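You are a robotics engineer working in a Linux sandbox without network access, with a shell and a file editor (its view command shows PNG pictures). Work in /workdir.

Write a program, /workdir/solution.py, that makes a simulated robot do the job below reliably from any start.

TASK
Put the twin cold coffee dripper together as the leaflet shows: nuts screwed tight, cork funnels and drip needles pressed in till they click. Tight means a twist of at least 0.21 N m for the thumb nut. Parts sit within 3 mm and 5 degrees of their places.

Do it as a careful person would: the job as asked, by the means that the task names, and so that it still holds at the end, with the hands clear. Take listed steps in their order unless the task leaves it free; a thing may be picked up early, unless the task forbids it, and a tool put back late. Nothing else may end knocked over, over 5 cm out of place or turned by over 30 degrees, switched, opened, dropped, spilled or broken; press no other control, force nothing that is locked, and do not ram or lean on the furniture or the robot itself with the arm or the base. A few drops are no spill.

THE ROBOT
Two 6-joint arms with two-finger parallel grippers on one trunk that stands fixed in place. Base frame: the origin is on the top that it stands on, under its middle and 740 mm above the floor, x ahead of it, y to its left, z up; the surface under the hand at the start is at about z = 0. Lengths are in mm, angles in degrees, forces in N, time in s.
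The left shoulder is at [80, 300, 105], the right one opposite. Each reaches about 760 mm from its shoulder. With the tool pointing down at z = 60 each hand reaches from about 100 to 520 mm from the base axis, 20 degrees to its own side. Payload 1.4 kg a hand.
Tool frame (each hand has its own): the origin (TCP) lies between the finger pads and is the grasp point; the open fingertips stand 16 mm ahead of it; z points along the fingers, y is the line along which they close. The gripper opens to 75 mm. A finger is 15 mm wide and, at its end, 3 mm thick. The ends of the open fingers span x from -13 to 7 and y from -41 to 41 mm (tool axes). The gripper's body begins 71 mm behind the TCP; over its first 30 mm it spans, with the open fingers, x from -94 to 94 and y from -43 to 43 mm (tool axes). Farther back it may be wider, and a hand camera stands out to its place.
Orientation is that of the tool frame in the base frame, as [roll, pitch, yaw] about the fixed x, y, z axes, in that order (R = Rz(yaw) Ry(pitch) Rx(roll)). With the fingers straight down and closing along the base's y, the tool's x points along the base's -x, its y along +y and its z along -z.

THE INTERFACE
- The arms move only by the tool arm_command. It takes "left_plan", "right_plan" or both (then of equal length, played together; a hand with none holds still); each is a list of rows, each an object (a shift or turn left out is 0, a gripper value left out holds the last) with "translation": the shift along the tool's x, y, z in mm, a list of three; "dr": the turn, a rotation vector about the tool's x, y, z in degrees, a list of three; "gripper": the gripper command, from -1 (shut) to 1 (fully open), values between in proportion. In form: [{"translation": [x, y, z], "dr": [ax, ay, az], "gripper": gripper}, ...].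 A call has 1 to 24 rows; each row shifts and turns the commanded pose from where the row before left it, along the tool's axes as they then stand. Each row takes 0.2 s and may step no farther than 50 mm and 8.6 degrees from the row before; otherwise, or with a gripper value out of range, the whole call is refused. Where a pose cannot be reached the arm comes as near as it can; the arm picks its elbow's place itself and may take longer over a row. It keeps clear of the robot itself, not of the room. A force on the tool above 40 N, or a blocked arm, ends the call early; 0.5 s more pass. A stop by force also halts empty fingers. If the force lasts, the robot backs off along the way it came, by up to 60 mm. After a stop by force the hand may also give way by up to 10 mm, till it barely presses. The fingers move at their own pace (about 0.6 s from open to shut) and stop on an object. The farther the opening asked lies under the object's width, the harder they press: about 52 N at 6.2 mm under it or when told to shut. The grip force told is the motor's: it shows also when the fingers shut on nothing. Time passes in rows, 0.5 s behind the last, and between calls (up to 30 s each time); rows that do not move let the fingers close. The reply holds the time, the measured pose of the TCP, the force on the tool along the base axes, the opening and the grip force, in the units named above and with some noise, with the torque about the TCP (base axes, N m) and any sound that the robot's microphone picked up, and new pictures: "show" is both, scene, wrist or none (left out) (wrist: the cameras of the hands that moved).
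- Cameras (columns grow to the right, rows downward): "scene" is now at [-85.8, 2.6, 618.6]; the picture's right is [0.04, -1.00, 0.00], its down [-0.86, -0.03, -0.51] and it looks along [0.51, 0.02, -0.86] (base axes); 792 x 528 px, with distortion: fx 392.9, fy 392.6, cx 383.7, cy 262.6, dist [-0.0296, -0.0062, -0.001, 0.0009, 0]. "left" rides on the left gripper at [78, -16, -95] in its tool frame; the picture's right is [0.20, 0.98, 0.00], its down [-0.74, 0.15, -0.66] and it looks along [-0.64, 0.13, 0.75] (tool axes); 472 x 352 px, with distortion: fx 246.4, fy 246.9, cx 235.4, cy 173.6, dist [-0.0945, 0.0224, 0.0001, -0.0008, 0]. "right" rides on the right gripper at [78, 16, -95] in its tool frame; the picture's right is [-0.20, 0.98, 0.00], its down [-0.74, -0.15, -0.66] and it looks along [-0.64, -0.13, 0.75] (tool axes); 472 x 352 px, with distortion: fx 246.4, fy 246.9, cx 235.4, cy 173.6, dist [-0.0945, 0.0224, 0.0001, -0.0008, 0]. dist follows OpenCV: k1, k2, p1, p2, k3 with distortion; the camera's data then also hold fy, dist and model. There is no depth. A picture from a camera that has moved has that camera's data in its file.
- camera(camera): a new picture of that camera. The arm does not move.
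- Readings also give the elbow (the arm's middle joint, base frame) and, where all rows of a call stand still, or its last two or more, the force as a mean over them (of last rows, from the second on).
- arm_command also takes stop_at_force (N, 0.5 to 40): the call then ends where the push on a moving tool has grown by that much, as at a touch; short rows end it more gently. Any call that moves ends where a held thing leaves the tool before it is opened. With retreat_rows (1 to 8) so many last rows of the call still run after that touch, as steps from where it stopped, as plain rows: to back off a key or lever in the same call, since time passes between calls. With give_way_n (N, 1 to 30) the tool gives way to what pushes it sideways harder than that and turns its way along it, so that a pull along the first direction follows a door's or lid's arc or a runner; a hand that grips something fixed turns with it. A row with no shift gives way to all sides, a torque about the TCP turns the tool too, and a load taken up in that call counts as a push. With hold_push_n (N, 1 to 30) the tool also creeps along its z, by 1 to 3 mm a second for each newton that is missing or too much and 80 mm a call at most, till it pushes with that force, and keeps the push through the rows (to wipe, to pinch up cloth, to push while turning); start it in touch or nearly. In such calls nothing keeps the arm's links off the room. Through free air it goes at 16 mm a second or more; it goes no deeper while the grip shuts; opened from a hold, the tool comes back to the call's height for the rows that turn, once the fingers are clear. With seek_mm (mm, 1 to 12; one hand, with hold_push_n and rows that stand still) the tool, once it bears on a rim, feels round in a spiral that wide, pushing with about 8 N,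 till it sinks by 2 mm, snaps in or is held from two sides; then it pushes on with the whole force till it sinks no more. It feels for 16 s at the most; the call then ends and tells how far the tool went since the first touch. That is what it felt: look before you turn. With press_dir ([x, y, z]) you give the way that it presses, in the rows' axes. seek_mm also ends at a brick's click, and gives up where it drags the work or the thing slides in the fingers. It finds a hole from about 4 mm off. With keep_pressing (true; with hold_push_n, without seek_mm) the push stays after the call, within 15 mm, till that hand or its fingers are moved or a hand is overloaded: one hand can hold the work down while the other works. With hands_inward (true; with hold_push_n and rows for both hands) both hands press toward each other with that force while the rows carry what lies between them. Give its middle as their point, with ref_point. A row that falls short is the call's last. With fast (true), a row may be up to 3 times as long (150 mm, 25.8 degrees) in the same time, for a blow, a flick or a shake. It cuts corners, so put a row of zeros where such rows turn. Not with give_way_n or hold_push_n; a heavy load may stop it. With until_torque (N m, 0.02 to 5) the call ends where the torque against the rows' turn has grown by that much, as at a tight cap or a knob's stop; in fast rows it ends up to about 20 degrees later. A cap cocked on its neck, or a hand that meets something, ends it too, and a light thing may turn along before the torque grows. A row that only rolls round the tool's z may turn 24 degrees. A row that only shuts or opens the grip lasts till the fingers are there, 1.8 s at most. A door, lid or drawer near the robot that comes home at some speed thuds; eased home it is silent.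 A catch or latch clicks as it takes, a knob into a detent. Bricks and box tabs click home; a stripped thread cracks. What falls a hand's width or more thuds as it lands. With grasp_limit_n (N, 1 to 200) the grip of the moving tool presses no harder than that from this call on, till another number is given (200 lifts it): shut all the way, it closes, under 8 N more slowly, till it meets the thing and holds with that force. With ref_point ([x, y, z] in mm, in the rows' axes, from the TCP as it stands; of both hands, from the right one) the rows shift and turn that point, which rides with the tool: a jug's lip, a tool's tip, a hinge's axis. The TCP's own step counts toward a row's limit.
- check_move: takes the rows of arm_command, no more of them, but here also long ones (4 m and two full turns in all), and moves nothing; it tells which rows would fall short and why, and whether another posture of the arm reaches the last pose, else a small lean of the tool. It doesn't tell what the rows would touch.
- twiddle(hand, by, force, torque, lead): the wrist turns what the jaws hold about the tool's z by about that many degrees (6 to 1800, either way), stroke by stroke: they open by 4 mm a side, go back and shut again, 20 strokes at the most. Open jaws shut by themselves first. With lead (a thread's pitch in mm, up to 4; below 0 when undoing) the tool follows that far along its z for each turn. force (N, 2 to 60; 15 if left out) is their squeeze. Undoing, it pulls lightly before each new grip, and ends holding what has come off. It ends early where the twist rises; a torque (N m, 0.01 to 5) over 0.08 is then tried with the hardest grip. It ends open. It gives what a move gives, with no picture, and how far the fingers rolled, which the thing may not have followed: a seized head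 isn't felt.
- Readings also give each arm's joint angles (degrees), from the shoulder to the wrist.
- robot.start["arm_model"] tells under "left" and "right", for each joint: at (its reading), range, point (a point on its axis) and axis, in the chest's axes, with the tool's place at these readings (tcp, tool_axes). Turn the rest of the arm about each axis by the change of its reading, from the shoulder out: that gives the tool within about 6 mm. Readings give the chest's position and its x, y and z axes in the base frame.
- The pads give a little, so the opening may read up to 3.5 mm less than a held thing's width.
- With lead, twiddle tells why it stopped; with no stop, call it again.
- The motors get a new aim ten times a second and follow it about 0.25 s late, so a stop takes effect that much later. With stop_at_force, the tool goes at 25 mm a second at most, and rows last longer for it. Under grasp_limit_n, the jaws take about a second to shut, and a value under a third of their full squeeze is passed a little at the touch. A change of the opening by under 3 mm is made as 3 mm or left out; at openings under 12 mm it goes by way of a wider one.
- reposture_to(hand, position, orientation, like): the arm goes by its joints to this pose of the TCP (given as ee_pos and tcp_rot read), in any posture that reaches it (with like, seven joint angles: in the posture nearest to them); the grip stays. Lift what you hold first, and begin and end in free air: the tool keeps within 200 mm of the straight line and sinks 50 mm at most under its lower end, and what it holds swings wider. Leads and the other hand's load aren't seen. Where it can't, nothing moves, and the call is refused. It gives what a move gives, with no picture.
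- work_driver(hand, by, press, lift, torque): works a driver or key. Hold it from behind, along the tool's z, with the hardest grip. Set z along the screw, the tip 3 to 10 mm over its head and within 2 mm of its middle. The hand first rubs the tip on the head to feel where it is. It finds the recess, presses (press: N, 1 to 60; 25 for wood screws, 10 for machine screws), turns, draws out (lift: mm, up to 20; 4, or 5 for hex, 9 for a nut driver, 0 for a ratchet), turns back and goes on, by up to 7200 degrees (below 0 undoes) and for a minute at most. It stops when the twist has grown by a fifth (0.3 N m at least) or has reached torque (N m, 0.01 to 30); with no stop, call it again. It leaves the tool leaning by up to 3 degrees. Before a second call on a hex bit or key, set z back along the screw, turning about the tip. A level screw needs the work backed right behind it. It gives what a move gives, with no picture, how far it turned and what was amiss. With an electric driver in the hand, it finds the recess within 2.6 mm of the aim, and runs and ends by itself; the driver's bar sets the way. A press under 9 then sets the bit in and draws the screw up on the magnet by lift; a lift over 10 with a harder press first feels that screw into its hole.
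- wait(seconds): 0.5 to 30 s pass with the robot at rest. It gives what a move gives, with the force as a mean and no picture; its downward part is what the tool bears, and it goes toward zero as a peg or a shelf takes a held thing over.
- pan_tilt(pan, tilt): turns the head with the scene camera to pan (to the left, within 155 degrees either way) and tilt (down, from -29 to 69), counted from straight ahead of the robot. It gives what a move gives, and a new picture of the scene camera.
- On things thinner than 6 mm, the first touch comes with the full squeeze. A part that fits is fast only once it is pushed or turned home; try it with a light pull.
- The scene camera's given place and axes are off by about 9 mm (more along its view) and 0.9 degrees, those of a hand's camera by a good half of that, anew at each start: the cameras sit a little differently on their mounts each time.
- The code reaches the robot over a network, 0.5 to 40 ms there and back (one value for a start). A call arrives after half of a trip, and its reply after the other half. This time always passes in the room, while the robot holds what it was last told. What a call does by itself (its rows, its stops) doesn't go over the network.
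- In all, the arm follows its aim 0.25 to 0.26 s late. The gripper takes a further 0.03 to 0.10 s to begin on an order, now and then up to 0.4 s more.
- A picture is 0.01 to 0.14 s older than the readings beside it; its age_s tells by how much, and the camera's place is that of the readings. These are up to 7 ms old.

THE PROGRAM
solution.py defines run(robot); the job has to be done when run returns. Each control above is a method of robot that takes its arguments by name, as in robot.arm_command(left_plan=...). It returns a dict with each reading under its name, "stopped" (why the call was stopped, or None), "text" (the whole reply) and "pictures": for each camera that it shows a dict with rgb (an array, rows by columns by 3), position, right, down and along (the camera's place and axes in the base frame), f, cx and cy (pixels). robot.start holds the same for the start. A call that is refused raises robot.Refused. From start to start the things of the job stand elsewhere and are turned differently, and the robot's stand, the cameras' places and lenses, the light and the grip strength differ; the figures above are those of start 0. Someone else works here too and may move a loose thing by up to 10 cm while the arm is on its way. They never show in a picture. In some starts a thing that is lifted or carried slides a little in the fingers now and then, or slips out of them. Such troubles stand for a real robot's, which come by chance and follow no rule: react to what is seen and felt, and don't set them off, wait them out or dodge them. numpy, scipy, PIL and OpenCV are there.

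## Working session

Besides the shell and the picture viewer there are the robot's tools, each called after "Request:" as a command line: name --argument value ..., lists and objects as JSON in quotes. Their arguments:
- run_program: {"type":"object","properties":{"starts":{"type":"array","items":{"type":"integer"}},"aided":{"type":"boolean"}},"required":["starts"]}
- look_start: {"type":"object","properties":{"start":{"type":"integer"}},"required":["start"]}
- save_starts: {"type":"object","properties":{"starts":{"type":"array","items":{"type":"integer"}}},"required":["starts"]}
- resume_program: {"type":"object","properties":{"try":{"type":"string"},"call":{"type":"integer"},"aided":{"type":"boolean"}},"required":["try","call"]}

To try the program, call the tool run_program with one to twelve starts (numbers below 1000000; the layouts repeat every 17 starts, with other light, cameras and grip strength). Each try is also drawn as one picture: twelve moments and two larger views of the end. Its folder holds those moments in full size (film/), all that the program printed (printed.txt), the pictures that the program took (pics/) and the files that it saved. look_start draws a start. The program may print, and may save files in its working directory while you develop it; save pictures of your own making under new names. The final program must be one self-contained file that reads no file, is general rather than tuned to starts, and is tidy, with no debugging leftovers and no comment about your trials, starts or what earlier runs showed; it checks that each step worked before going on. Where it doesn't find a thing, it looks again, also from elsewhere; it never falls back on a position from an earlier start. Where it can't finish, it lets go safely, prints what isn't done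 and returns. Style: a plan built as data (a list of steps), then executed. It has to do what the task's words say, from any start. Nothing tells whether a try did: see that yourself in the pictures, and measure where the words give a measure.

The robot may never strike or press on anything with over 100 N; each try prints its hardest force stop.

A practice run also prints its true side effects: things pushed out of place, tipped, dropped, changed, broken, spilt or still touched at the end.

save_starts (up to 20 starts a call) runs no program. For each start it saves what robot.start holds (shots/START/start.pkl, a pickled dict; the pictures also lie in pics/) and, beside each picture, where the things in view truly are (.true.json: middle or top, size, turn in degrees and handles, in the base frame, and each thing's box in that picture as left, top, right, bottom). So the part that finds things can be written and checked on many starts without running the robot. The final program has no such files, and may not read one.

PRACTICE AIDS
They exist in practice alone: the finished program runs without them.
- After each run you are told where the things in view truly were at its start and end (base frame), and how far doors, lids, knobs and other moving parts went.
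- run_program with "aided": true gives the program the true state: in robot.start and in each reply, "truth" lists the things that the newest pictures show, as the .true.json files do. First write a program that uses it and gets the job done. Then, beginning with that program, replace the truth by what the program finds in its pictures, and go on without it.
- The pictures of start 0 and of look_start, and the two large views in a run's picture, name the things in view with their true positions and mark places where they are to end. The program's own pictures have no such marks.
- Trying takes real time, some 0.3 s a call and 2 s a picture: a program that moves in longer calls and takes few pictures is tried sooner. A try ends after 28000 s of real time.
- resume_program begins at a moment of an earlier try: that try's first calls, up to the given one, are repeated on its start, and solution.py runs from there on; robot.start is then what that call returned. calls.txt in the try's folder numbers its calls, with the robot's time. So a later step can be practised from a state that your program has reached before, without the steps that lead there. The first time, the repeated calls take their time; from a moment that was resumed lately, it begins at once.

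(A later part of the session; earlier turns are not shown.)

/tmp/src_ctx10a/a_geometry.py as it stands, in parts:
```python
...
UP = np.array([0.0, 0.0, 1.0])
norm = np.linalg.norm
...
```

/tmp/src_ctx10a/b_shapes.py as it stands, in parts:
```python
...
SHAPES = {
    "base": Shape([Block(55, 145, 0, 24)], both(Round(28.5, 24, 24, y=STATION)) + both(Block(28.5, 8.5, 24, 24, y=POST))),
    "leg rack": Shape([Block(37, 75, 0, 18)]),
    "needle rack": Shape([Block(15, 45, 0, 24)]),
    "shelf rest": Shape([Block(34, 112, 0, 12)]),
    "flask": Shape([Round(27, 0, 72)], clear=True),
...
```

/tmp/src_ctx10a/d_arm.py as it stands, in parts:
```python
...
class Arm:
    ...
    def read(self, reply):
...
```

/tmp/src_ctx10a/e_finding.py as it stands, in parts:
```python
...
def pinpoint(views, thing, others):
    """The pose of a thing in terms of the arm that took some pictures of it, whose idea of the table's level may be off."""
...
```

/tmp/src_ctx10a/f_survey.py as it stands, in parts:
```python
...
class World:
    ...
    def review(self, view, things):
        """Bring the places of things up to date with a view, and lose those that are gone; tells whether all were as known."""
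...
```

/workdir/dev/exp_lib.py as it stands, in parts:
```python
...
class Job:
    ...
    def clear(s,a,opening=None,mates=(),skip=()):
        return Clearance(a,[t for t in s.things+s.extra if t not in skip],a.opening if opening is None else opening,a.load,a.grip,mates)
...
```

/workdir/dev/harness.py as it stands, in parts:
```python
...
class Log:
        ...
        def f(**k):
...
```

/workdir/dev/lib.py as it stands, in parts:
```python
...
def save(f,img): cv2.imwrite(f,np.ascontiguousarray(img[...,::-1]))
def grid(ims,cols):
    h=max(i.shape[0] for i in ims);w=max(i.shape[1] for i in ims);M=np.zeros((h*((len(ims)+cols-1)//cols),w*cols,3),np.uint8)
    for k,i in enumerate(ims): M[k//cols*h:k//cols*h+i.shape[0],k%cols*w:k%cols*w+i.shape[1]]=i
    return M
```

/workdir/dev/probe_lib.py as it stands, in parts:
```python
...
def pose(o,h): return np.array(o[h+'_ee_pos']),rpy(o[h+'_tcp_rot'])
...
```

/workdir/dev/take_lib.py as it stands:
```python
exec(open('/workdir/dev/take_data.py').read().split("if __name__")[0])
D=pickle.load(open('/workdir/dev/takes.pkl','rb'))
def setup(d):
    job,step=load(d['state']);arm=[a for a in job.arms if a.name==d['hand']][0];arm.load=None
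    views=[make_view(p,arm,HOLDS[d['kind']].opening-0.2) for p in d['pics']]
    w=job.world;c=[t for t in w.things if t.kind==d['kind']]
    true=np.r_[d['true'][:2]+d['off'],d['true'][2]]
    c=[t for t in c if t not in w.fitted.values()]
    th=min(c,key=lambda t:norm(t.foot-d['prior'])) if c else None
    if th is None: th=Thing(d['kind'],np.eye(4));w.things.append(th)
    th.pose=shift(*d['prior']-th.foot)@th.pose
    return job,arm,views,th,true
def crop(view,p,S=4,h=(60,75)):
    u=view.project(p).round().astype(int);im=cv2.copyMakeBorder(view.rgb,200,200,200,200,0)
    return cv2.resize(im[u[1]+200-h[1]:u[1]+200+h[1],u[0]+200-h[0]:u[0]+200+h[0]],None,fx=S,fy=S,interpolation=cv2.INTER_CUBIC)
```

View /tmp/m.jpg

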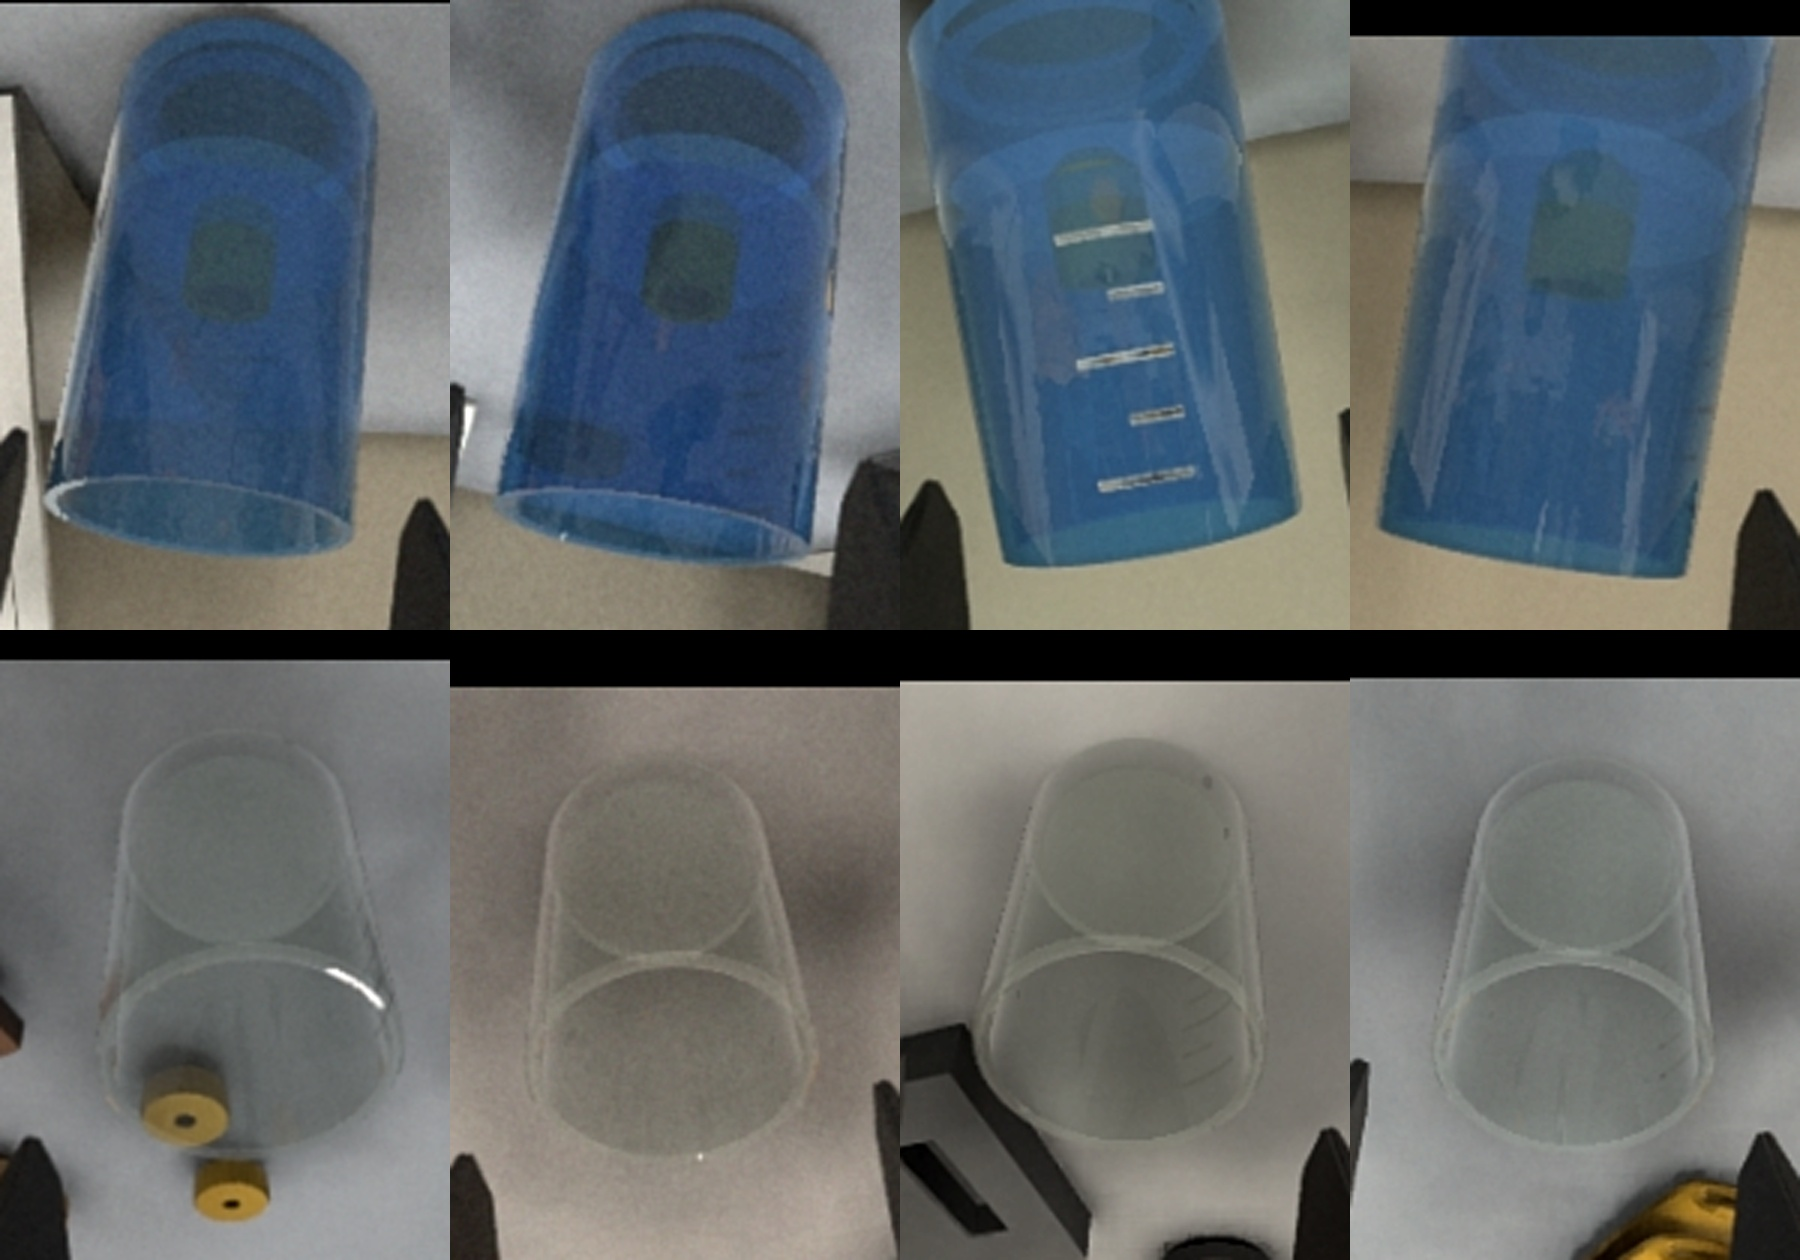

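```bash
cd /workdir; cat > dev/take_eval.py <<'E'
exec(open('/workdir/dev/take_lib.py').read())
import copy as _c
CACHE={}
def prepared(kind):
    if kind not in CACHE: CACHE[kind]=[(d,*setup(d)) for d in D if d['kind']==kind and d['tilt']==0 and d['true'][2]<13]
    return CACHE[kind]
def pipeline(w,views,th):
    for v in views:
        w.review(v,[th])
        if th not in w.things: w.things.append(th);return None
    return pinpoint(views,th,w.things)
def evaluate(kind,f=pipeline,verbose=False,label=''):
    E=[]
    for d,job,arm,views,th,true in prepared(kind):
        p0=th.pose;th.shape=SHAPES[kind];pose=f(job.world,views,th);th.pose=p0
        if pose is None: print('  lost',d['state']);continue
        s=(true-views[1].eye)[:2];s/=norm(s);R=np.array([s,[-s[1],s[0]]]);e=pose[:3,3]-true;e=np.r_[R@e[:2],e[2]];E.append(e)
        d['est']=pose;d['e']=e
        if verbose and (verbose>1 or norm(e)>3.5): print('  ',d['state'],d['lean'],'prior',np.r_[R@(d['prior']-true)[:2]],'now',e,'logged',np.r_[R@(d['err'][:2]-d['off']),d['err'][2]])
    E=np.array(E);print(f'{kind:7s}{label} n={len(E)} mean',E.mean(0),'sd',E.std(0),'med',np.median(E,0),'n>3',(abs(E[:,0]-np.median(E[:,0]))>3).sum());return E
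if __name__=='__main__':
    for k in sys.argv[1:]: evaluate(k,verbose=True);CACHE.clear()
E
export OMP_NUM_THREADS=1 OPENBLAS_NUM_THREADS=1; (python3 dev/take_eval.py flask cork leg shelf nut > /tmp/e1.txt &  python3 dev/take_eval.py tank cup filter needle lid > /tmp/e2.txt; wait); cat /tmp/e1.txt /tmp/e2.txt | cut -c1-170
```

```text
   039_start0/state_20.pkl 15.0 prior [1.91 2.48] now [ 3.93  1.28 -1.67] logged [ 4.76  1.54 -2.4 ]
   039_start1/state_35.pkl 15.0 prior [-1.04  1.15] now [ 4.85  3.99 -2.16] logged [ 4.64  3.82 -2.  ]
   039_start2/state_41.pkl 22.0 prior [0.52 0.62] now [ 6.52  0.28 -1.74] logged [ 6.59  0.02 -2.3 ]
   039_start3/state_37.pkl 30.0 prior [ 1.39 -0.21] now [ 5.84 -1.74 -0.74] logged [ 6.33 -1.32 -1.3 ]
   039_start4/state_35.pkl 22.0 prior [2.33 0.61] now [ 7.41 -0.42 -2.2 ] logged [ 6.98 -0.32 -2.5 ]
   039_start5/state_21.pkl 15.0 prior [3.1  0.56] now [ 6.69  0.18 -1.84] logged [ 3.04  0.96 -0.4 ]
   039_start5/state_39.pkl 15.0 prior [-0.66 -1.04] now [ 5.15  1.43 -1.71] logged [ 1.52  2.02 -0.2 ]
   039_start6/state_21.pkl 15.0 prior [ 4.22 -5.13] now [ 3.97 -2.62  0.56] logged [ 3.48 -2.68  0.6 ]
   039_start6/state_34.pkl 30.0 prior [ 0.44 -0.03] now [ 4.17  1.8  -1.57] logged [ 4.95  1.71 -1.4 ]
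   039_start7/state_27.pkl 15.0 prior [4.16 0.53] now [3.5  1.09 0.34] logged [3.69 1.22 0.3 ]
   039_start7/state_42.pkl 22.0 prior [-0.27 -1.48] now [ 6.04 -1.48 -0.96] logged [ 5.59 -1.6  -1.3 ]
   043_start0/state_20.pkl 15.0 prior [1.83 2.37] now [ 5.34  2.06 -2.19] logged [ 5.57  2.04 -2.8 ]
   043_start10/state_21.pkl 15.0 prior [-0.12  0.66] now [-0.53  3.68  1.29] logged [-0.81  3.98  1.5 ]
   043_start10/state_38.pkl 15.0 prior [ 0.22 -0.32] now [ 4.41 -2.68 -0.52] logged [ 4.03 -2.62 -0.7 ]
   043_start12/state_37.pkl 30.0 prior [1.35 1.42] now [ 3.91  3.81 -1.29] logged [ 3.99  3.29 -1.7 ]
   043_start13/state_20.pkl 15.0 prior [-3.13  4.44] now [-0.97  5.99 -0.2 ] logged [-0.81  5.58 -0.5 ]
   043_start13/state_34.pkl 15.0 prior [ 3.35 -1.3 ] now [ 3.69 -1.58  0.01] logged [ 3.41 -1.09 -0.2 ]
   043_start14/state_24.pkl 15.0 prior [ 2.2  -2.15] now [ 5.66 -1.08 -1.69] logged [ 5.23 -0.79 -1.8 ]
   043_start14/state_39.pkl 15.0 prior [-0.83 -0.66] now [ 5.19  0.77 -2.29] logged [ 4.78  0.58 -2.7 ]
   043_start15/state_22.pkl 15.0 prior [-0.54  1.09] now [ 2.93  2.24 -1.22] logged [ 2.99  2.33 -1.5 ]
   043_start15/state_37.pkl 30.0 prior [ 2.46 -0.9 ] now [ 7.91 -1.53  1.43] logged [ 7.09 -1.62  1.2 ]
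   043_start16/state_20.pkl 15.0 prior [ 0.16 -1.4 ] now [ 4.96 -0.66 -0.02] logged [ 5.6  -0.78 -0.4 ]
   043_start16/state_35.pkl 30.0 prior [ 0.86 -0.79] now [ 5.77  3.78 -1.34] logged [ 5.33  3.42 -1.8 ]
   043_start2/state_34.pkl 22.0 prior [0.24 0.58] now [ 5.74 -0.53 -0.37] logged [ 5.08 -0.5  -0.3 ]
   043_start5/state_21.pkl 15.0 prior [ 2.35 -0.86] now [ 9.5   0.19 -2.87] logged [ 7.89  1.73 -2.6 ]
   043_start5/state_36.pkl 30.0 prior [ 0.18 -1.17] now [ 6.32 -1.06 -2.19] logged [ 2.87 -0.82 -2.3 ]
   043_start9/state_23.pkl 15.0 prior [ 0.06 -0.3 ] now [ 6.11  1.72 -1.84] logged [ 4.62  1.76 -2.1 ]
   043_start9/state_37.pkl 15.0 prior [-0.12 -0.1 ] now [ 2.08  3.43 -2.43] logged [-0.35  3.23 -1.7 ]
   047_start17/state_21.pkl 15.0 prior [0.68 1.55] now [ 4.88  1.58 -0.58] logged [ 5.33  1.8  -0.8 ]
   047_start17/state_37.pkl 15.0 prior [-2.54 -1.63] now [ 6.77 -2.65 -1.99] logged [ 6.38 -2.51 -2.  ]
   047_start18/state_22.pkl 15.0 prior [ 0.27 -0.6 ] now [ 7.43  2.55 -0.34] logged [ 7.67  2.31 -0.5 ]
   047_start18/state_37.pkl 22.0 prior [10.39  0.57] now [ 9.33  3.52 -0.59] logged [ 8.95  3.26 -0.7 ]
   047_start20/state_35.pkl 38.0 prior [2.66 1.5 ] now [ 5.97 -0.44 -0.3 ] logged [ 4.69 -0.46 -0.1 ]
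   047_start21/state_43.pkl 30.0 prior [ 0.7  -0.32] now [ 5.2   0.36 -0.26] logged [ 4.89  0.09 -0.5 ]
   047_start22/state_25.pkl 15.0 prior [2.46 2.61] now [ 2.28  3.41 -0.37] logged [ 1.82  2.87 -0.6 ]
   047_start22/state_41.pkl 15.0 prior [ 1.3  -0.88] now [ 6.7  -1.03 -2.45] logged [ 6.75 -1.09 -2.5 ]
   047_start23/state_20.pkl 15.0 prior [ 0.62 -3.65] now [ 1.64 -3.92  0.24] logged [ 1.73 -4.24  0.3 ]
   047_start23/state_58.pkl 45.0 prior [2.99 2.82] now [10.09  0.46 -0.14] logged [ 9.31  0.55 -0.4 ]
   047_start23/state_66.pkl 22.0 prior [ 1.44 -0.82] now [ 3.79  0.04 -1.14] logged [ 2.18  0.65 -0.7 ]
   047_start23/state_73.pkl 22.0 prior [ 1.97 -1.89] now [ 3.34  1.27 -0.62] logged [ 2.55  1.58 -0.6 ]
   047_start23/state_79.pkl 30.0 prior [2.22 1.44] now [ 7.    0.11 -2.41] logged [ 6.27  0.86 -2.4 ]
   047_start23/state_85.pkl 45.0 prior [2.29 3.28] now [ 2.81 -1.89  0.9 ] logged [ 2.23 -1.51  0.8 ]
   047_start24/state_23.pkl 15.0 prior [ 3.99 -0.07] now [ 9.06  0.64 -2.37] logged [ 8.81  0.78 -2.4 ]
   047_start24/state_38.pkl 45.0 prior [-1.85  0.77] now [ 7.92  0.71 -0.86] logged [ 4.28  0.44 -0.1 ]
   047_start25/state_22.pkl 15.0 prior [1.34 0.05] now [ 3.66 -0.15 -0.62] logged [ 3.28 -0.37 -0.7 ]
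   047_start26/state_20.pkl 15.0 prior [-0.38 -1.16] now [ 5.59  1.44 -1.74] logged [ 1.78  0.36 -0.4 ]
   047_start26/state_33.pkl 15.0 prior [ 0.03 -0.32] now [ 3.97  2.05 -2.61] logged [ 3.29  2.16 -2.9 ]
flask   n=65 mean [ 4.    0.38 -1.  ] sd [2.83 2.04 1.  ] med [ 3.97  0.28 -1.14] n>3 20
   039_start2/state_77.pkl 10.0 prior [-398.25  -61.8 ] now [-400.22  -64.31    1.4 ] logged [-400.19  -63.87    1.5 ]
   039_start2/state_87.pkl 10.0 prior [-394.42  -97.39] now [-392.63  -97.75    1.56] logged [-392.95  -97.65    1.4 ]
   039_start2/state_93.pkl 10.0 prior [-392.69 -100.08] now [-392.49  -99.42    1.05] logged [-392.44  -99.13    1.  ]
   039_start2/state_99.pkl 10.0 prior [-399.74  -64.89] now [-401.    -61.14    1.56] logged [-401.05  -60.92    1.4 ]
   039_start2/state_106.pkl 10.0 prior [-395.03  -96.3 ] now [-392.67  -98.48    1.28] logged [-392.93  -97.82    1.  ]
   039_start3/state_51.pkl 10.0 prior [ 2.09 -0.01] now [3.56 1.16 0.6 ] logged [3.3 0.7 0.2]
   039_start5/state_54.pkl 10.0 prior [-522.85  -79.39] now [-525.28  -82.88   -0.71] logged [-522.74  -79.86    1.5 ]
   039_start5/state_60.pkl 10.0 prior [-523.45  -81.37] now [-525.24  -83.28   -1.  ] logged [-522.84  -80.54    1.1 ]
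   039_start5/state_66.pkl 10.0 prior [-523.29  -81.43] now [-525.33  -83.02   -0.77] logged [-522.95  -80.1     1.2 ]
   039_start5/state_72.pkl 10.0 prior [-523.44  -81.31] now [-525.    -83.72   -0.8 ] logged [-522.55  -80.71    1.1 ]
   039_start5/state_78.pkl 10.0 prior [-522.81  -82.44] now [-524.92  -84.46   -0.63] logged [-522.63  -81.53    1.3 ]
   039_start6/state_50.pkl 10.0 prior [0.11 0.79] now [0.78 4.95 0.73] logged [0.93 5.07 0.7 ]
   039_start7/state_59.pkl 10.0 prior [-428.62  -86.96] now [-430.69  -87.4     1.56] logged [-430.54  -86.79    1.3 ]
   043_start13/state_48.pkl 10.0 prior [-2.39  2.23] now [1.05 5.34 0.58] logged [0.96 4.65 0.4 ]
   043_start14/state_54.pkl 10.0 prior [ 4.26 -1.14] now [ 4.5  -0.99  1.49] logged [ 4.75 -0.7   0.9 ]
   043_start15/state_54.pkl 10.0 prior [-665.49    5.19] now [-668.8     5.27    1.66] logged [-668.45    5.62    1.2 ]
   043_start2/state_98.pkl 39.0 prior [-0.23  0.02] now [ 1.37 -2.21  2.51] logged [ 1.29 -2.47  2.3 ]
   043_start5/state_51.pkl 10.0 prior [ 3.01 -1.17] now [ 6.38 -0.54 -1.36] logged [3.03 0.19 1.  ]
   047_start17/state_52.pkl 10.0 prior [5.86 1.94] now [1.56 3.9  0.33] logged [1.96 3.84 0.3 ]
   047_start22/state_58.pkl 10.0 prior [2.88 1.78] now [3.44 3.5  0.15] logged [ 3.32  2.78 -0.4 ]
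   047_start23/state_104.pkl 10.0 prior [-564.32  -46.43] now [-567.23  -44.74   -1.8 ] logged [-567.13  -44.58   -1.7 ]
   047_start24/state_62.pkl 10.0 prior [-426.33  -93.71] now [-427.96  -95.76   -0.15] logged [-427.98  -94.82   -0.3 ]
   047_start25/state_53.pkl 10.0 prior [0.45 0.66] now [4.34 2.   0.84] logged [4.5  1.61 0.4 ]
cork    n=42 mean [-158.54  -24.54    0.13] sd [231.17  39.5    1.03] med [ 0.51 -0.09  0.18] n>3 18
   043_start0/state_108.pkl 30.0 prior [-0.59 -1.35] now [ 0.75 -3.43 -0.59] logged [ 2.73 -3.06 -1.9 ]
   043_start10/state_117.pkl 30.0 prior [0.05 0.32] now [-1.21  3.7  -0.52] logged [ 0.25  4.12 -1.9 ]
   043_start13/state_396.pkl 30.0 prior [0.63 0.88] now [-1.74  3.46  0.45] logged [ 0.29  3.53 -1.2 ]
   047_start17/state_108.pkl 26.0 prior [-0.33 -0.77] now [ 1.87 -3.2  -2.39] logged [ 1.76 -2.48 -2.5 ]
   047_start22/state_189.pkl 18.0 prior [-2.2   1.61] now [-4.53  0.14  1.8 ] logged [-4.35 -0.21  1.7 ]
   047_start22/state_208.pkl 18.0 prior [-8.99  3.1 ] now [-4.55  0.67  1.63] logged [-4.18  0.5   1.4 ]
   047_start22/state_259.pkl 18.0 prior [-3.55  1.3 ] now [-4.9   0.04  2.17] logged [-3.77 -0.03  1.5 ]
leg     n=48 mean [-0.43  0.5  -0.14] sd [1.71 1.8  0.96] med [-0.45  0.82 -0.29] n>3 3
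   047_start17/state_144.pkl 25.0 prior [0.52 0.43] now [0.72 3.34 1.25] logged [0.93 3.24 1.3 ]
   047_start21/state_177.pkl 30.0 prior [0.07 0.15] now [2.06 2.75 2.17] logged [1.62 2.5  2.1 ]
   047_start21/state_199.pkl 30.0 prior [1.55 1.75] now [2.25 2.45 2.21] logged [1.96 2.17 2.2 ]
   047_start21/state_222.pkl 30.0 prior [2.4  2.59] now [2.53 2.9  2.19] logged [1.94 2.48 2.2 ]
shelf   n=19 mean [0.9  0.62 1.25] sd [1.23 1.68 0.58] med [ 0.72 -0.22  1.15] n>3 0
   039_start3/state_148.pkl 22.0 prior [-75.92 117.64] now [-75.66 116.8    1.79] logged [-74.84 115.73   1.9 ]
   039_start3/state_210.pkl 16.0 prior [3.57 0.35] now [3.5  0.69 1.17] logged [2.3  0.06 1.4 ]
   039_start6/state_217.pkl 22.0 prior [-0.02  0.44] now [2.32 4.12 0.43] logged [1.76 4.1  0.6 ]
   039_start7/state_308.pkl 22.0 prior [ 28.31 -98.02] now [ 30.05 -97.89  -0.45] logged [ 29.71 -96.43   0.4 ]
   043_start10/state_174.pkl 22.0 prior [-313.69  105.05] now [-311.56  104.26   -0.73] logged [-310.95  103.04   -0.4 ]
   043_start10/state_237.pkl 39.0 prior [-0.57  1.1 ] now [-2.66  4.37  0.43] logged [-3.36  4.64  0.6 ]
   043_start11/state_181.pkl 34.0 prior [-221.84  102.55] now [-223.13  105.79    1.12] logged [-223.99  104.13    1.8 ]
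   043_start11/state_249.pkl 34.0 prior [ 1.7  -1.92] now [4.79 1.13 0.43] logged [ 4.34  1.33 -0.1 ]
   043_start13/state_427.pkl 22.0 prior [ 26.83 -87.25] now [ 29.69 -86.55   0.1 ] logged [ 29.06 -85.96   0.6 ]
   043_start15/state_195.pkl 39.0 prior [-201.2   120.13] now [-200.4   121.29    0.7 ] logged [-202.17  118.79    1.3 ]
   043_start15/state_260.pkl 39.0 prior [-0.56  2.01] now [ 1.18  3.61 -0.7 ] logged [-0.51  4.19 -0.3 ]
   043_start2/state_238.pkl 22.0 prior [-422.08 -109.2 ] now [-421.03 -109.62    0.54] logged [-421.   -108.04    1.5 ]
   043_start8/state_166.pkl 22.0 prior [-56.37 110.33] now [-56.03 111.32   1.79] logged [-56.51 109.48   2.7 ]
   047_start21/state_237.pkl 22.0 prior [-267.63 -120.67] now [-266.99 -122.75   -0.45] logged [-267.31 -122.31   -0.1 ]
   047_start21/state_246.pkl 22.0 prior [-281.69  -83.53] now [-284.98  -83.65   -1.1 ] logged [-284.85  -83.24   -0.6 ]
   047_start21/state_353.pkl 28.0 prior [ 2.73 -0.91] now [3.6  4.26 0.54] logged [3.17 3.9  0.6 ]
   047_start25/state_164.pkl 22.0 prior [-52.37 110.89] now [-52.8  111.15   1.26] logged [-52.83 110.92   1.1 ]
   047_start25/state_228.pkl 22.0 prior [-0.63  0.79] now [2.12 2.57 1.09] logged [2.1  2.49 1.2 ]
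nut     n=31 mean [-58.14   6.44   0.28] sd [117.16  63.53   0.85] med [1.12 1.26 0.43] n>3 13
   039_start1/state_386.pkl 35.0 prior [-1.96  0.32] now [ 5.99  3.33 -0.89] logged [ 4.74  2.98 -0.7 ]
   039_start1/state_407.pkl 35.0 prior [ 2.76 -2.74] now [ 6.25  3.42 -1.08] logged [ 6.31  3.21 -1.1 ]
   039_start3/state_345.pkl 35.0 prior [ 1.07 -0.5 ] now [ 6.29  1.45 -0.96] logged [ 5.21  1.25 -1.1 ]
   039_start3/state_364.pkl 35.0 prior [-6.35 -0.84] now [ 4.11  0.52 -0.95] logged [-0.93 -0.3  -0.1 ]
   039_start6/state_412.pkl 35.0 prior [-1.    4.09] now [ 4.75  5.41 -1.68] logged [ 4.96  5.52 -1.9 ]
   043_start10/state_410.pkl 42.0 prior [ 6.11 -3.31] now [ 4.25 -1.36 -0.08] logged [10.11  0.71 -1.3 ]
   043_start10/state_432.pkl 42.0 prior [-0.52  1.39] now [-4.28  3.23 -1.07] logged [-4.4   3.49 -1.3 ]
   043_start13/state_617.pkl 42.0 prior [3.77 5.46] now [ 9.61  7.76 -0.43] logged [3.76 5.84 0.5 ]
   043_start13/state_640.pkl 50.0 prior [-0.63  2.09] now [0.27 5.25 0.12] logged [-0.11  5.15 -0.1 ]
   043_start15/state_413.pkl 35.0 prior [-2.75 -0.75] now [ 4.25  0.45 -0.73] logged [ 4.04  0.68 -1.1 ]
   043_start2/state_441.pkl 35.0 prior [ 1.16 -0.66] now [ 6.16  0.47 -0.07] logged [ 5.34  0.6  -0.2 ]
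   043_start2/state_461.pkl 42.0 prior [-0.26 -0.51] now [ 4.18 -1.59  0.09] logged [ 3.63 -1.61 -0.1 ]
   043_start8/state_399.pkl 35.0 prior [13.29  1.21] now [12.21  0.73  0.44] logged [11.92  0.22  0.1 ]
   047_start17/state_416.pkl 35.0 prior [-3.19 -0.6 ] now [ 4.74  1.12 -1.08] logged [ 4.55  0.76 -1.1 ]
   047_start17/state_463.pkl 50.0 prior [-3.47 -1.04] now [-1.02 -1.19 -3.32] logged [-1.5  -0.71 -3.5 ]
   047_start17/state_472.pkl 56.0 prior [-4.36 -1.18] now [-1.04 -2.34 -3.44] logged [-1.28 -1.84 -3.3 ]
   047_start17/state_478.pkl 35.0 prior [-6.69 -1.67] now [-5.76 -2.54 -1.71] logged [-5.62 -2.09 -1.9 ]
   047_start21/state_518.pkl 35.0 prior [ 1.72 -1.79] now [ 3.15 -1.75 -1.37] logged [ 4.49 -1.76 -1.4 ]
   047_start25/state_410.pkl 35.0 prior [11.68 -3.28] now [10.99 -3.6   0.19] logged [10.5  -3.41 -0.3 ]
   047_start25/state_477.pkl 35.0 prior [-0.4  -0.59] now [ 5.25 -0.61 -0.93] logged [ 5.16 -0.76 -1.  ]
   047_start26/state_347.pkl 35.0 prior [ 0.62 -0.83] now [ 4.92  0.46 -0.72] logged [-0.41 -0.5  -0.3 ]
   047_start26/state_353.pkl 35.0 prior [-1.01  0.09] now [ 7.4   2.95 -1.66] logged [ 6.5   2.29 -1.8 ]
   047_start26/state_359.pkl 35.0 prior [-0.07  1.13] now [ 5.48  3.27 -0.68] logged [ 4.33  3.22 -1.  ]
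   047_start26/state_401.pkl 35.0 prior [5.16 1.3 ] now [ 8.16  0.78 -0.32] logged [ 7.55  0.75 -0.8 ]
   047_start26/state_455.pkl 35.0 prior [6.82 1.79] now [ 6.3  -0.55 -0.29] logged [ 6.48 -0.92 -0.4 ]
tank    n=40 mean [ 2.99  0.92 -0.71] sd [3.87 2.36 0.98] med [ 3.    0.53 -0.75] n>3 19
   039_start6/state_349.pkl 28.0 prior [-0.87 -1.82] now [ 0.15 -3.52 -1.56] logged [-0.55 -2.94 -2.  ]
   043_start10/state_354.pkl 28.0 prior [-3.73 -2.42] now [-2.85  3.73  2.13] logged [-3.26  4.12  1.6 ]
   043_start13/state_548.pkl 28.0 prior [-1.51  2.2 ] now [-3.05  3.38 -0.08] logged [-3.04  3.   -0.5 ]
   043_start15/state_363.pkl 42.0 prior [1.08 0.8 ] now [ 3.09  2.94 -1.08] logged [ 3.19  2.7  -1.3 ]
   043_start9/state_425.pkl 28.0 prior [3.68 0.16] now [2.58 3.49 0.72] logged [-0.64  3.23  1.2 ]
   043_start9/state_435.pkl 42.0 prior [0.46 0.29] now [ 3.25  4.67 -1.62] logged [-0.38  4.12 -1.2 ]
   047_start17/state_329.pkl 28.0 prior [ 3.37 -3.45] now [ 3.11 -2.78  0.26] logged [ 2.64 -2.71 -0.  ]
cup     n=30 mean [0.9  0.78 0.23] sd [1.62 2.18 0.99] med [1.2  1.12 0.26] n>3 2
   039_start3/state_330.pkl 35.0 prior [2.62 2.88] now [0.06 3.57 0.18] logged [ 0.63  3.33 -0.7 ]
   043_start10/state_392.pkl 35.0 prior [8.97 2.76] now [2.34 4.3  0.85] logged [0.39 4.67 1.8 ]
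   043_start13/state_600.pkl 35.0 prior [1.25 3.33] now [-1.99  4.21 -0.04] logged [-2.39  3.91  0.1 ]
   043_start15/state_380.pkl 35.0 prior [-0.8   2.85] now [-1.13  3.52  0.36] logged [-1.51  3.47  0.3 ]
   047_start17/state_366.pkl 35.0 prior [-1.38 -1.98] now [ 0.49 -3.43  1.56] logged [ 0.25 -3.3   1.3 ]
   047_start17/state_378.pkl 35.0 prior [1.68 1.26] now [ 1.19 -3.56  1.7 ] logged [ 0.82 -3.46  1.5 ]
   047_start17/state_398.pkl 42.0 prior [ 2.45 -4.11] now [-0.34 -3.65  1.85] logged [-0.54 -3.33  1.7 ]
   047_start21/state_488.pkl 56.0 prior [-6.13 -1.14] now [-0.56 -2.8  -2.38] logged [-0.49 -2.87 -2.4 ]
   047_start21/state_494.pkl 50.0 prior [-4.57 -3.53] now [-0.4  -3.21 -2.07] logged [-0.25 -3.37 -2.1 ]
   047_start21/state_500.pkl 42.0 prior [-5.18 -1.56] now [-3.26  0.4  -2.3 ] logged [-2.52  0.29 -2.2 ]
   047_start25/state_340.pkl 35.0 prior [ 3.25 -0.58] now [3.46 0.64 0.7 ] logged [2.91 0.2  0.8 ]
   047_start26/state_314.pkl 35.0 prior [-0.79  2.77] now [ 3.15  2.16 -0.21] logged [ 2.13  1.91 -0.3 ]
filter  n=35 mean [ 0.04  0.25 -0.02] sd [1.49 2.18 1.25] med [0.06 0.4  0.15] n>3 3
   039_start1/state_434.pkl 50.0 prior [ 37.95 -35.47] now [ 44.52 -37.4   -1.13] logged [ 41.29 -36.99  -1.  ]
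   039_start3/state_385.pkl 50.0 prior [ 34.19 -45.38] now [ 34.67 -46.09  -0.07] logged [ 34.97 -46.03  -0.6 ]
   039_start6/state_453.pkl 50.0 prior [ 43.32 -35.81] now [ 47.61 -40.41   0.83] logged [ 46.49 -39.99   0.6 ]
   039_start6/state_477.pkl 46.0 prior [ 0.17 -0.42] now [ 5.06 -2.99  0.83] logged [ 4.89 -2.64  0.2 ]
   043_start13/state_664.pkl 50.0 prior [ 30.99 -48.83] now [ 30.88 -49.5   -0.44] logged [ 30.7  -49.57  -0.8 ]
   043_start2/state_482.pkl 50.0 prior [ 38.4  -40.58] now [ 40.52 -41.86   0.78] logged [ 39.5  -41.56   0.9 ]
   043_start8/state_427.pkl 50.0 prior [ 39.91 -39.92] now [ 45.52 -40.21   0.71] logged [ 49.35 -41.72   0.5 ]
   043_start8/state_459.pkl 50.0 prior [ 4.36 -0.64] now [ 5.57 -1.14  0.94] logged [ 8.63 -1.22  0.6 ]
   047_start17/state_497.pkl 50.0 prior [ 41.26 -36.96] now [ 43.98 -35.4    0.05] logged [ 42.59 -34.87   0.4 ]
   047_start17/state_512.pkl 50.0 prior [55.35 -6.18] now [53.71 -7.4   0.87] logged [52.42 -6.64  0.9 ]
   047_start17/state_530.pkl 50.0 prior [49.22 24.03] now [52.97 21.84  1.11] logged [52.38 22.38  0.8 ]
   047_start17/state_574.pkl 62.0 prior [3.07 2.21] now [ 1.51 -3.3   0.46] logged [ 1.72 -3.01  0.3 ]
   047_start17/state_580.pkl 62.0 prior [ 3.52 -2.49] now [ 2.56 -3.23  0.75] logged [ 1.75 -3.42  0.2 ]
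needle  n=26 mean [ 16.21 -11.08   0.53] sd [20.58 19.24  0.54] med [ 2.61 -1.69  0.73] n>3 11
   043_start13/state_727.pkl 42.0 prior [-1.4   0.02] now [ 0.11  3.82 -0.3 ] logged [ 0.12  3.64 -0.6 ]
   043_start15/state_541.pkl 42.0 prior [-3.92  1.85] now [-2.53  2.76 -1.67] logged [-4.21  2.39 -1.7 ]
   043_start8/state_493.pkl 42.0 prior [ 0.58 -2.51] now [4.26 0.57 0.1 ] logged [ 3.74  0.64 -0.7 ]
   047_start17/state_635.pkl 39.0 prior [-0.87  1.84] now [-0.04  2.71 -2.48] logged [ 0.11  2.83 -2.5 ]
   047_start25/state_576.pkl 42.0 prior [-1.92  0.21] now [ 2.99  1.94 -1.01] logged [ 2.9  1.5 -1. ]
   047_start25/state_600.pkl 42.0 prior [ 1.5  -1.68] now [ 4.14 -1.1   0.02] logged [ 4.13 -1.45 -0.5 ]
   047_start25/state_606.pkl 45.0 prior [ 3.09 -2.21] now [ 3.82 -1.24 -0.11] logged [ 3.84 -1.64 -0.4 ]
   047_start25/state_613.pkl 45.0 prior [ 3.  -2.3] now [ 3.73 -1.49 -0.19] logged [ 3.73 -1.82 -0.4 ]
   047_start25/state_619.pkl 42.0 prior [ 3.41 -1.4 ] now [ 3.76 -1.36 -0.04] logged [ 3.83 -1.72 -0.4 ]
   047_start25/state_626.pkl 42.0 prior [ 2.91 -2.47] now [ 3.55 -1.95 -0.25] logged [ 3.55 -2.39 -0.5 ]
   047_start25/state_633.pkl 45.0 prior [ 3.56 -1.05] now [ 4.   -1.42 -0.01] logged [ 3.85 -1.54 -0.2 ]
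   047_start25/state_640.pkl 45.0 prior [ 2.38 -3.39] now [ 3.25 -1.64 -0.37] logged [ 3.21 -1.99 -0.5 ]
   047_start26/state_565.pkl 42.0 prior [0.97 0.83] now [ 3.19  2.95 -0.64] logged [ 2.67  2.39 -1.2 ]
   047_start26/state_584.pkl 42.0 prior [-3.78  3.69] now [-1.01  0.98 -3.72] logged [-1.68  0.72 -3.9 ]
lid     n=29 mean [ 1.31  0.32 -0.37] sd [2.13 1.82 1.02] med [ 1.52  0.08 -0.19] n>3 3
```

```bash
cd /workdir; cat > /tmp/a.py <<'E'
exec(open('/workdir/dev/take_lib.py').read())
ims=[]
for kind in ('flask',):
  for d in [d for d in D if d['kind']==kind and d['tilt']==0][5::15][:4]:
    job,arm,views,th,true=setup(d);v=views[1];c=true+UP*th.shape.height*.55
    im=crop(v,c,3,(75,95));ims.append(np.uint8(np.clip((im-np.median(im,(0,1)))*4+128,0,255)))
    levels=20*np.sqrt(v.rgb.astype(np.float32)+8);g=cv2.GaussianBlur(levels@np.float32([-.5,1,-.5]),(0,0),1.0);g-=np.median(g)
    w=copy(v);w.rgb=np.uint8(np.clip(np.dstack([g]*3)*16+100,0,255));ims.append(crop(w,c,3,(75,95)))
ims=ims[::2]+ims[1::2]
for d in [d for d in D if d['kind']=='tank' and d['tilt']==0][5::9][:4]:
    job,arm,views,th,true=setup(d);v=views[1];c=true+UP*th.shape.height*.55
    l=np.log(v.rgb.astype(np.float32)+6);g=cv2.GaussianBlur(l[...,2]-l[...,0],(0,0),.6);g-=np.median(g)
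    w=copy(v);w.rgb=np.uint8(np.clip(np.dstack([g]*3)*180+60,0,255));ims.append(crop(w,c,3,(75,95)))
save('/tmp/m.jpg',grid(ims,4))
E
python3 /tmp/a.py
```

```text
(no output)
```

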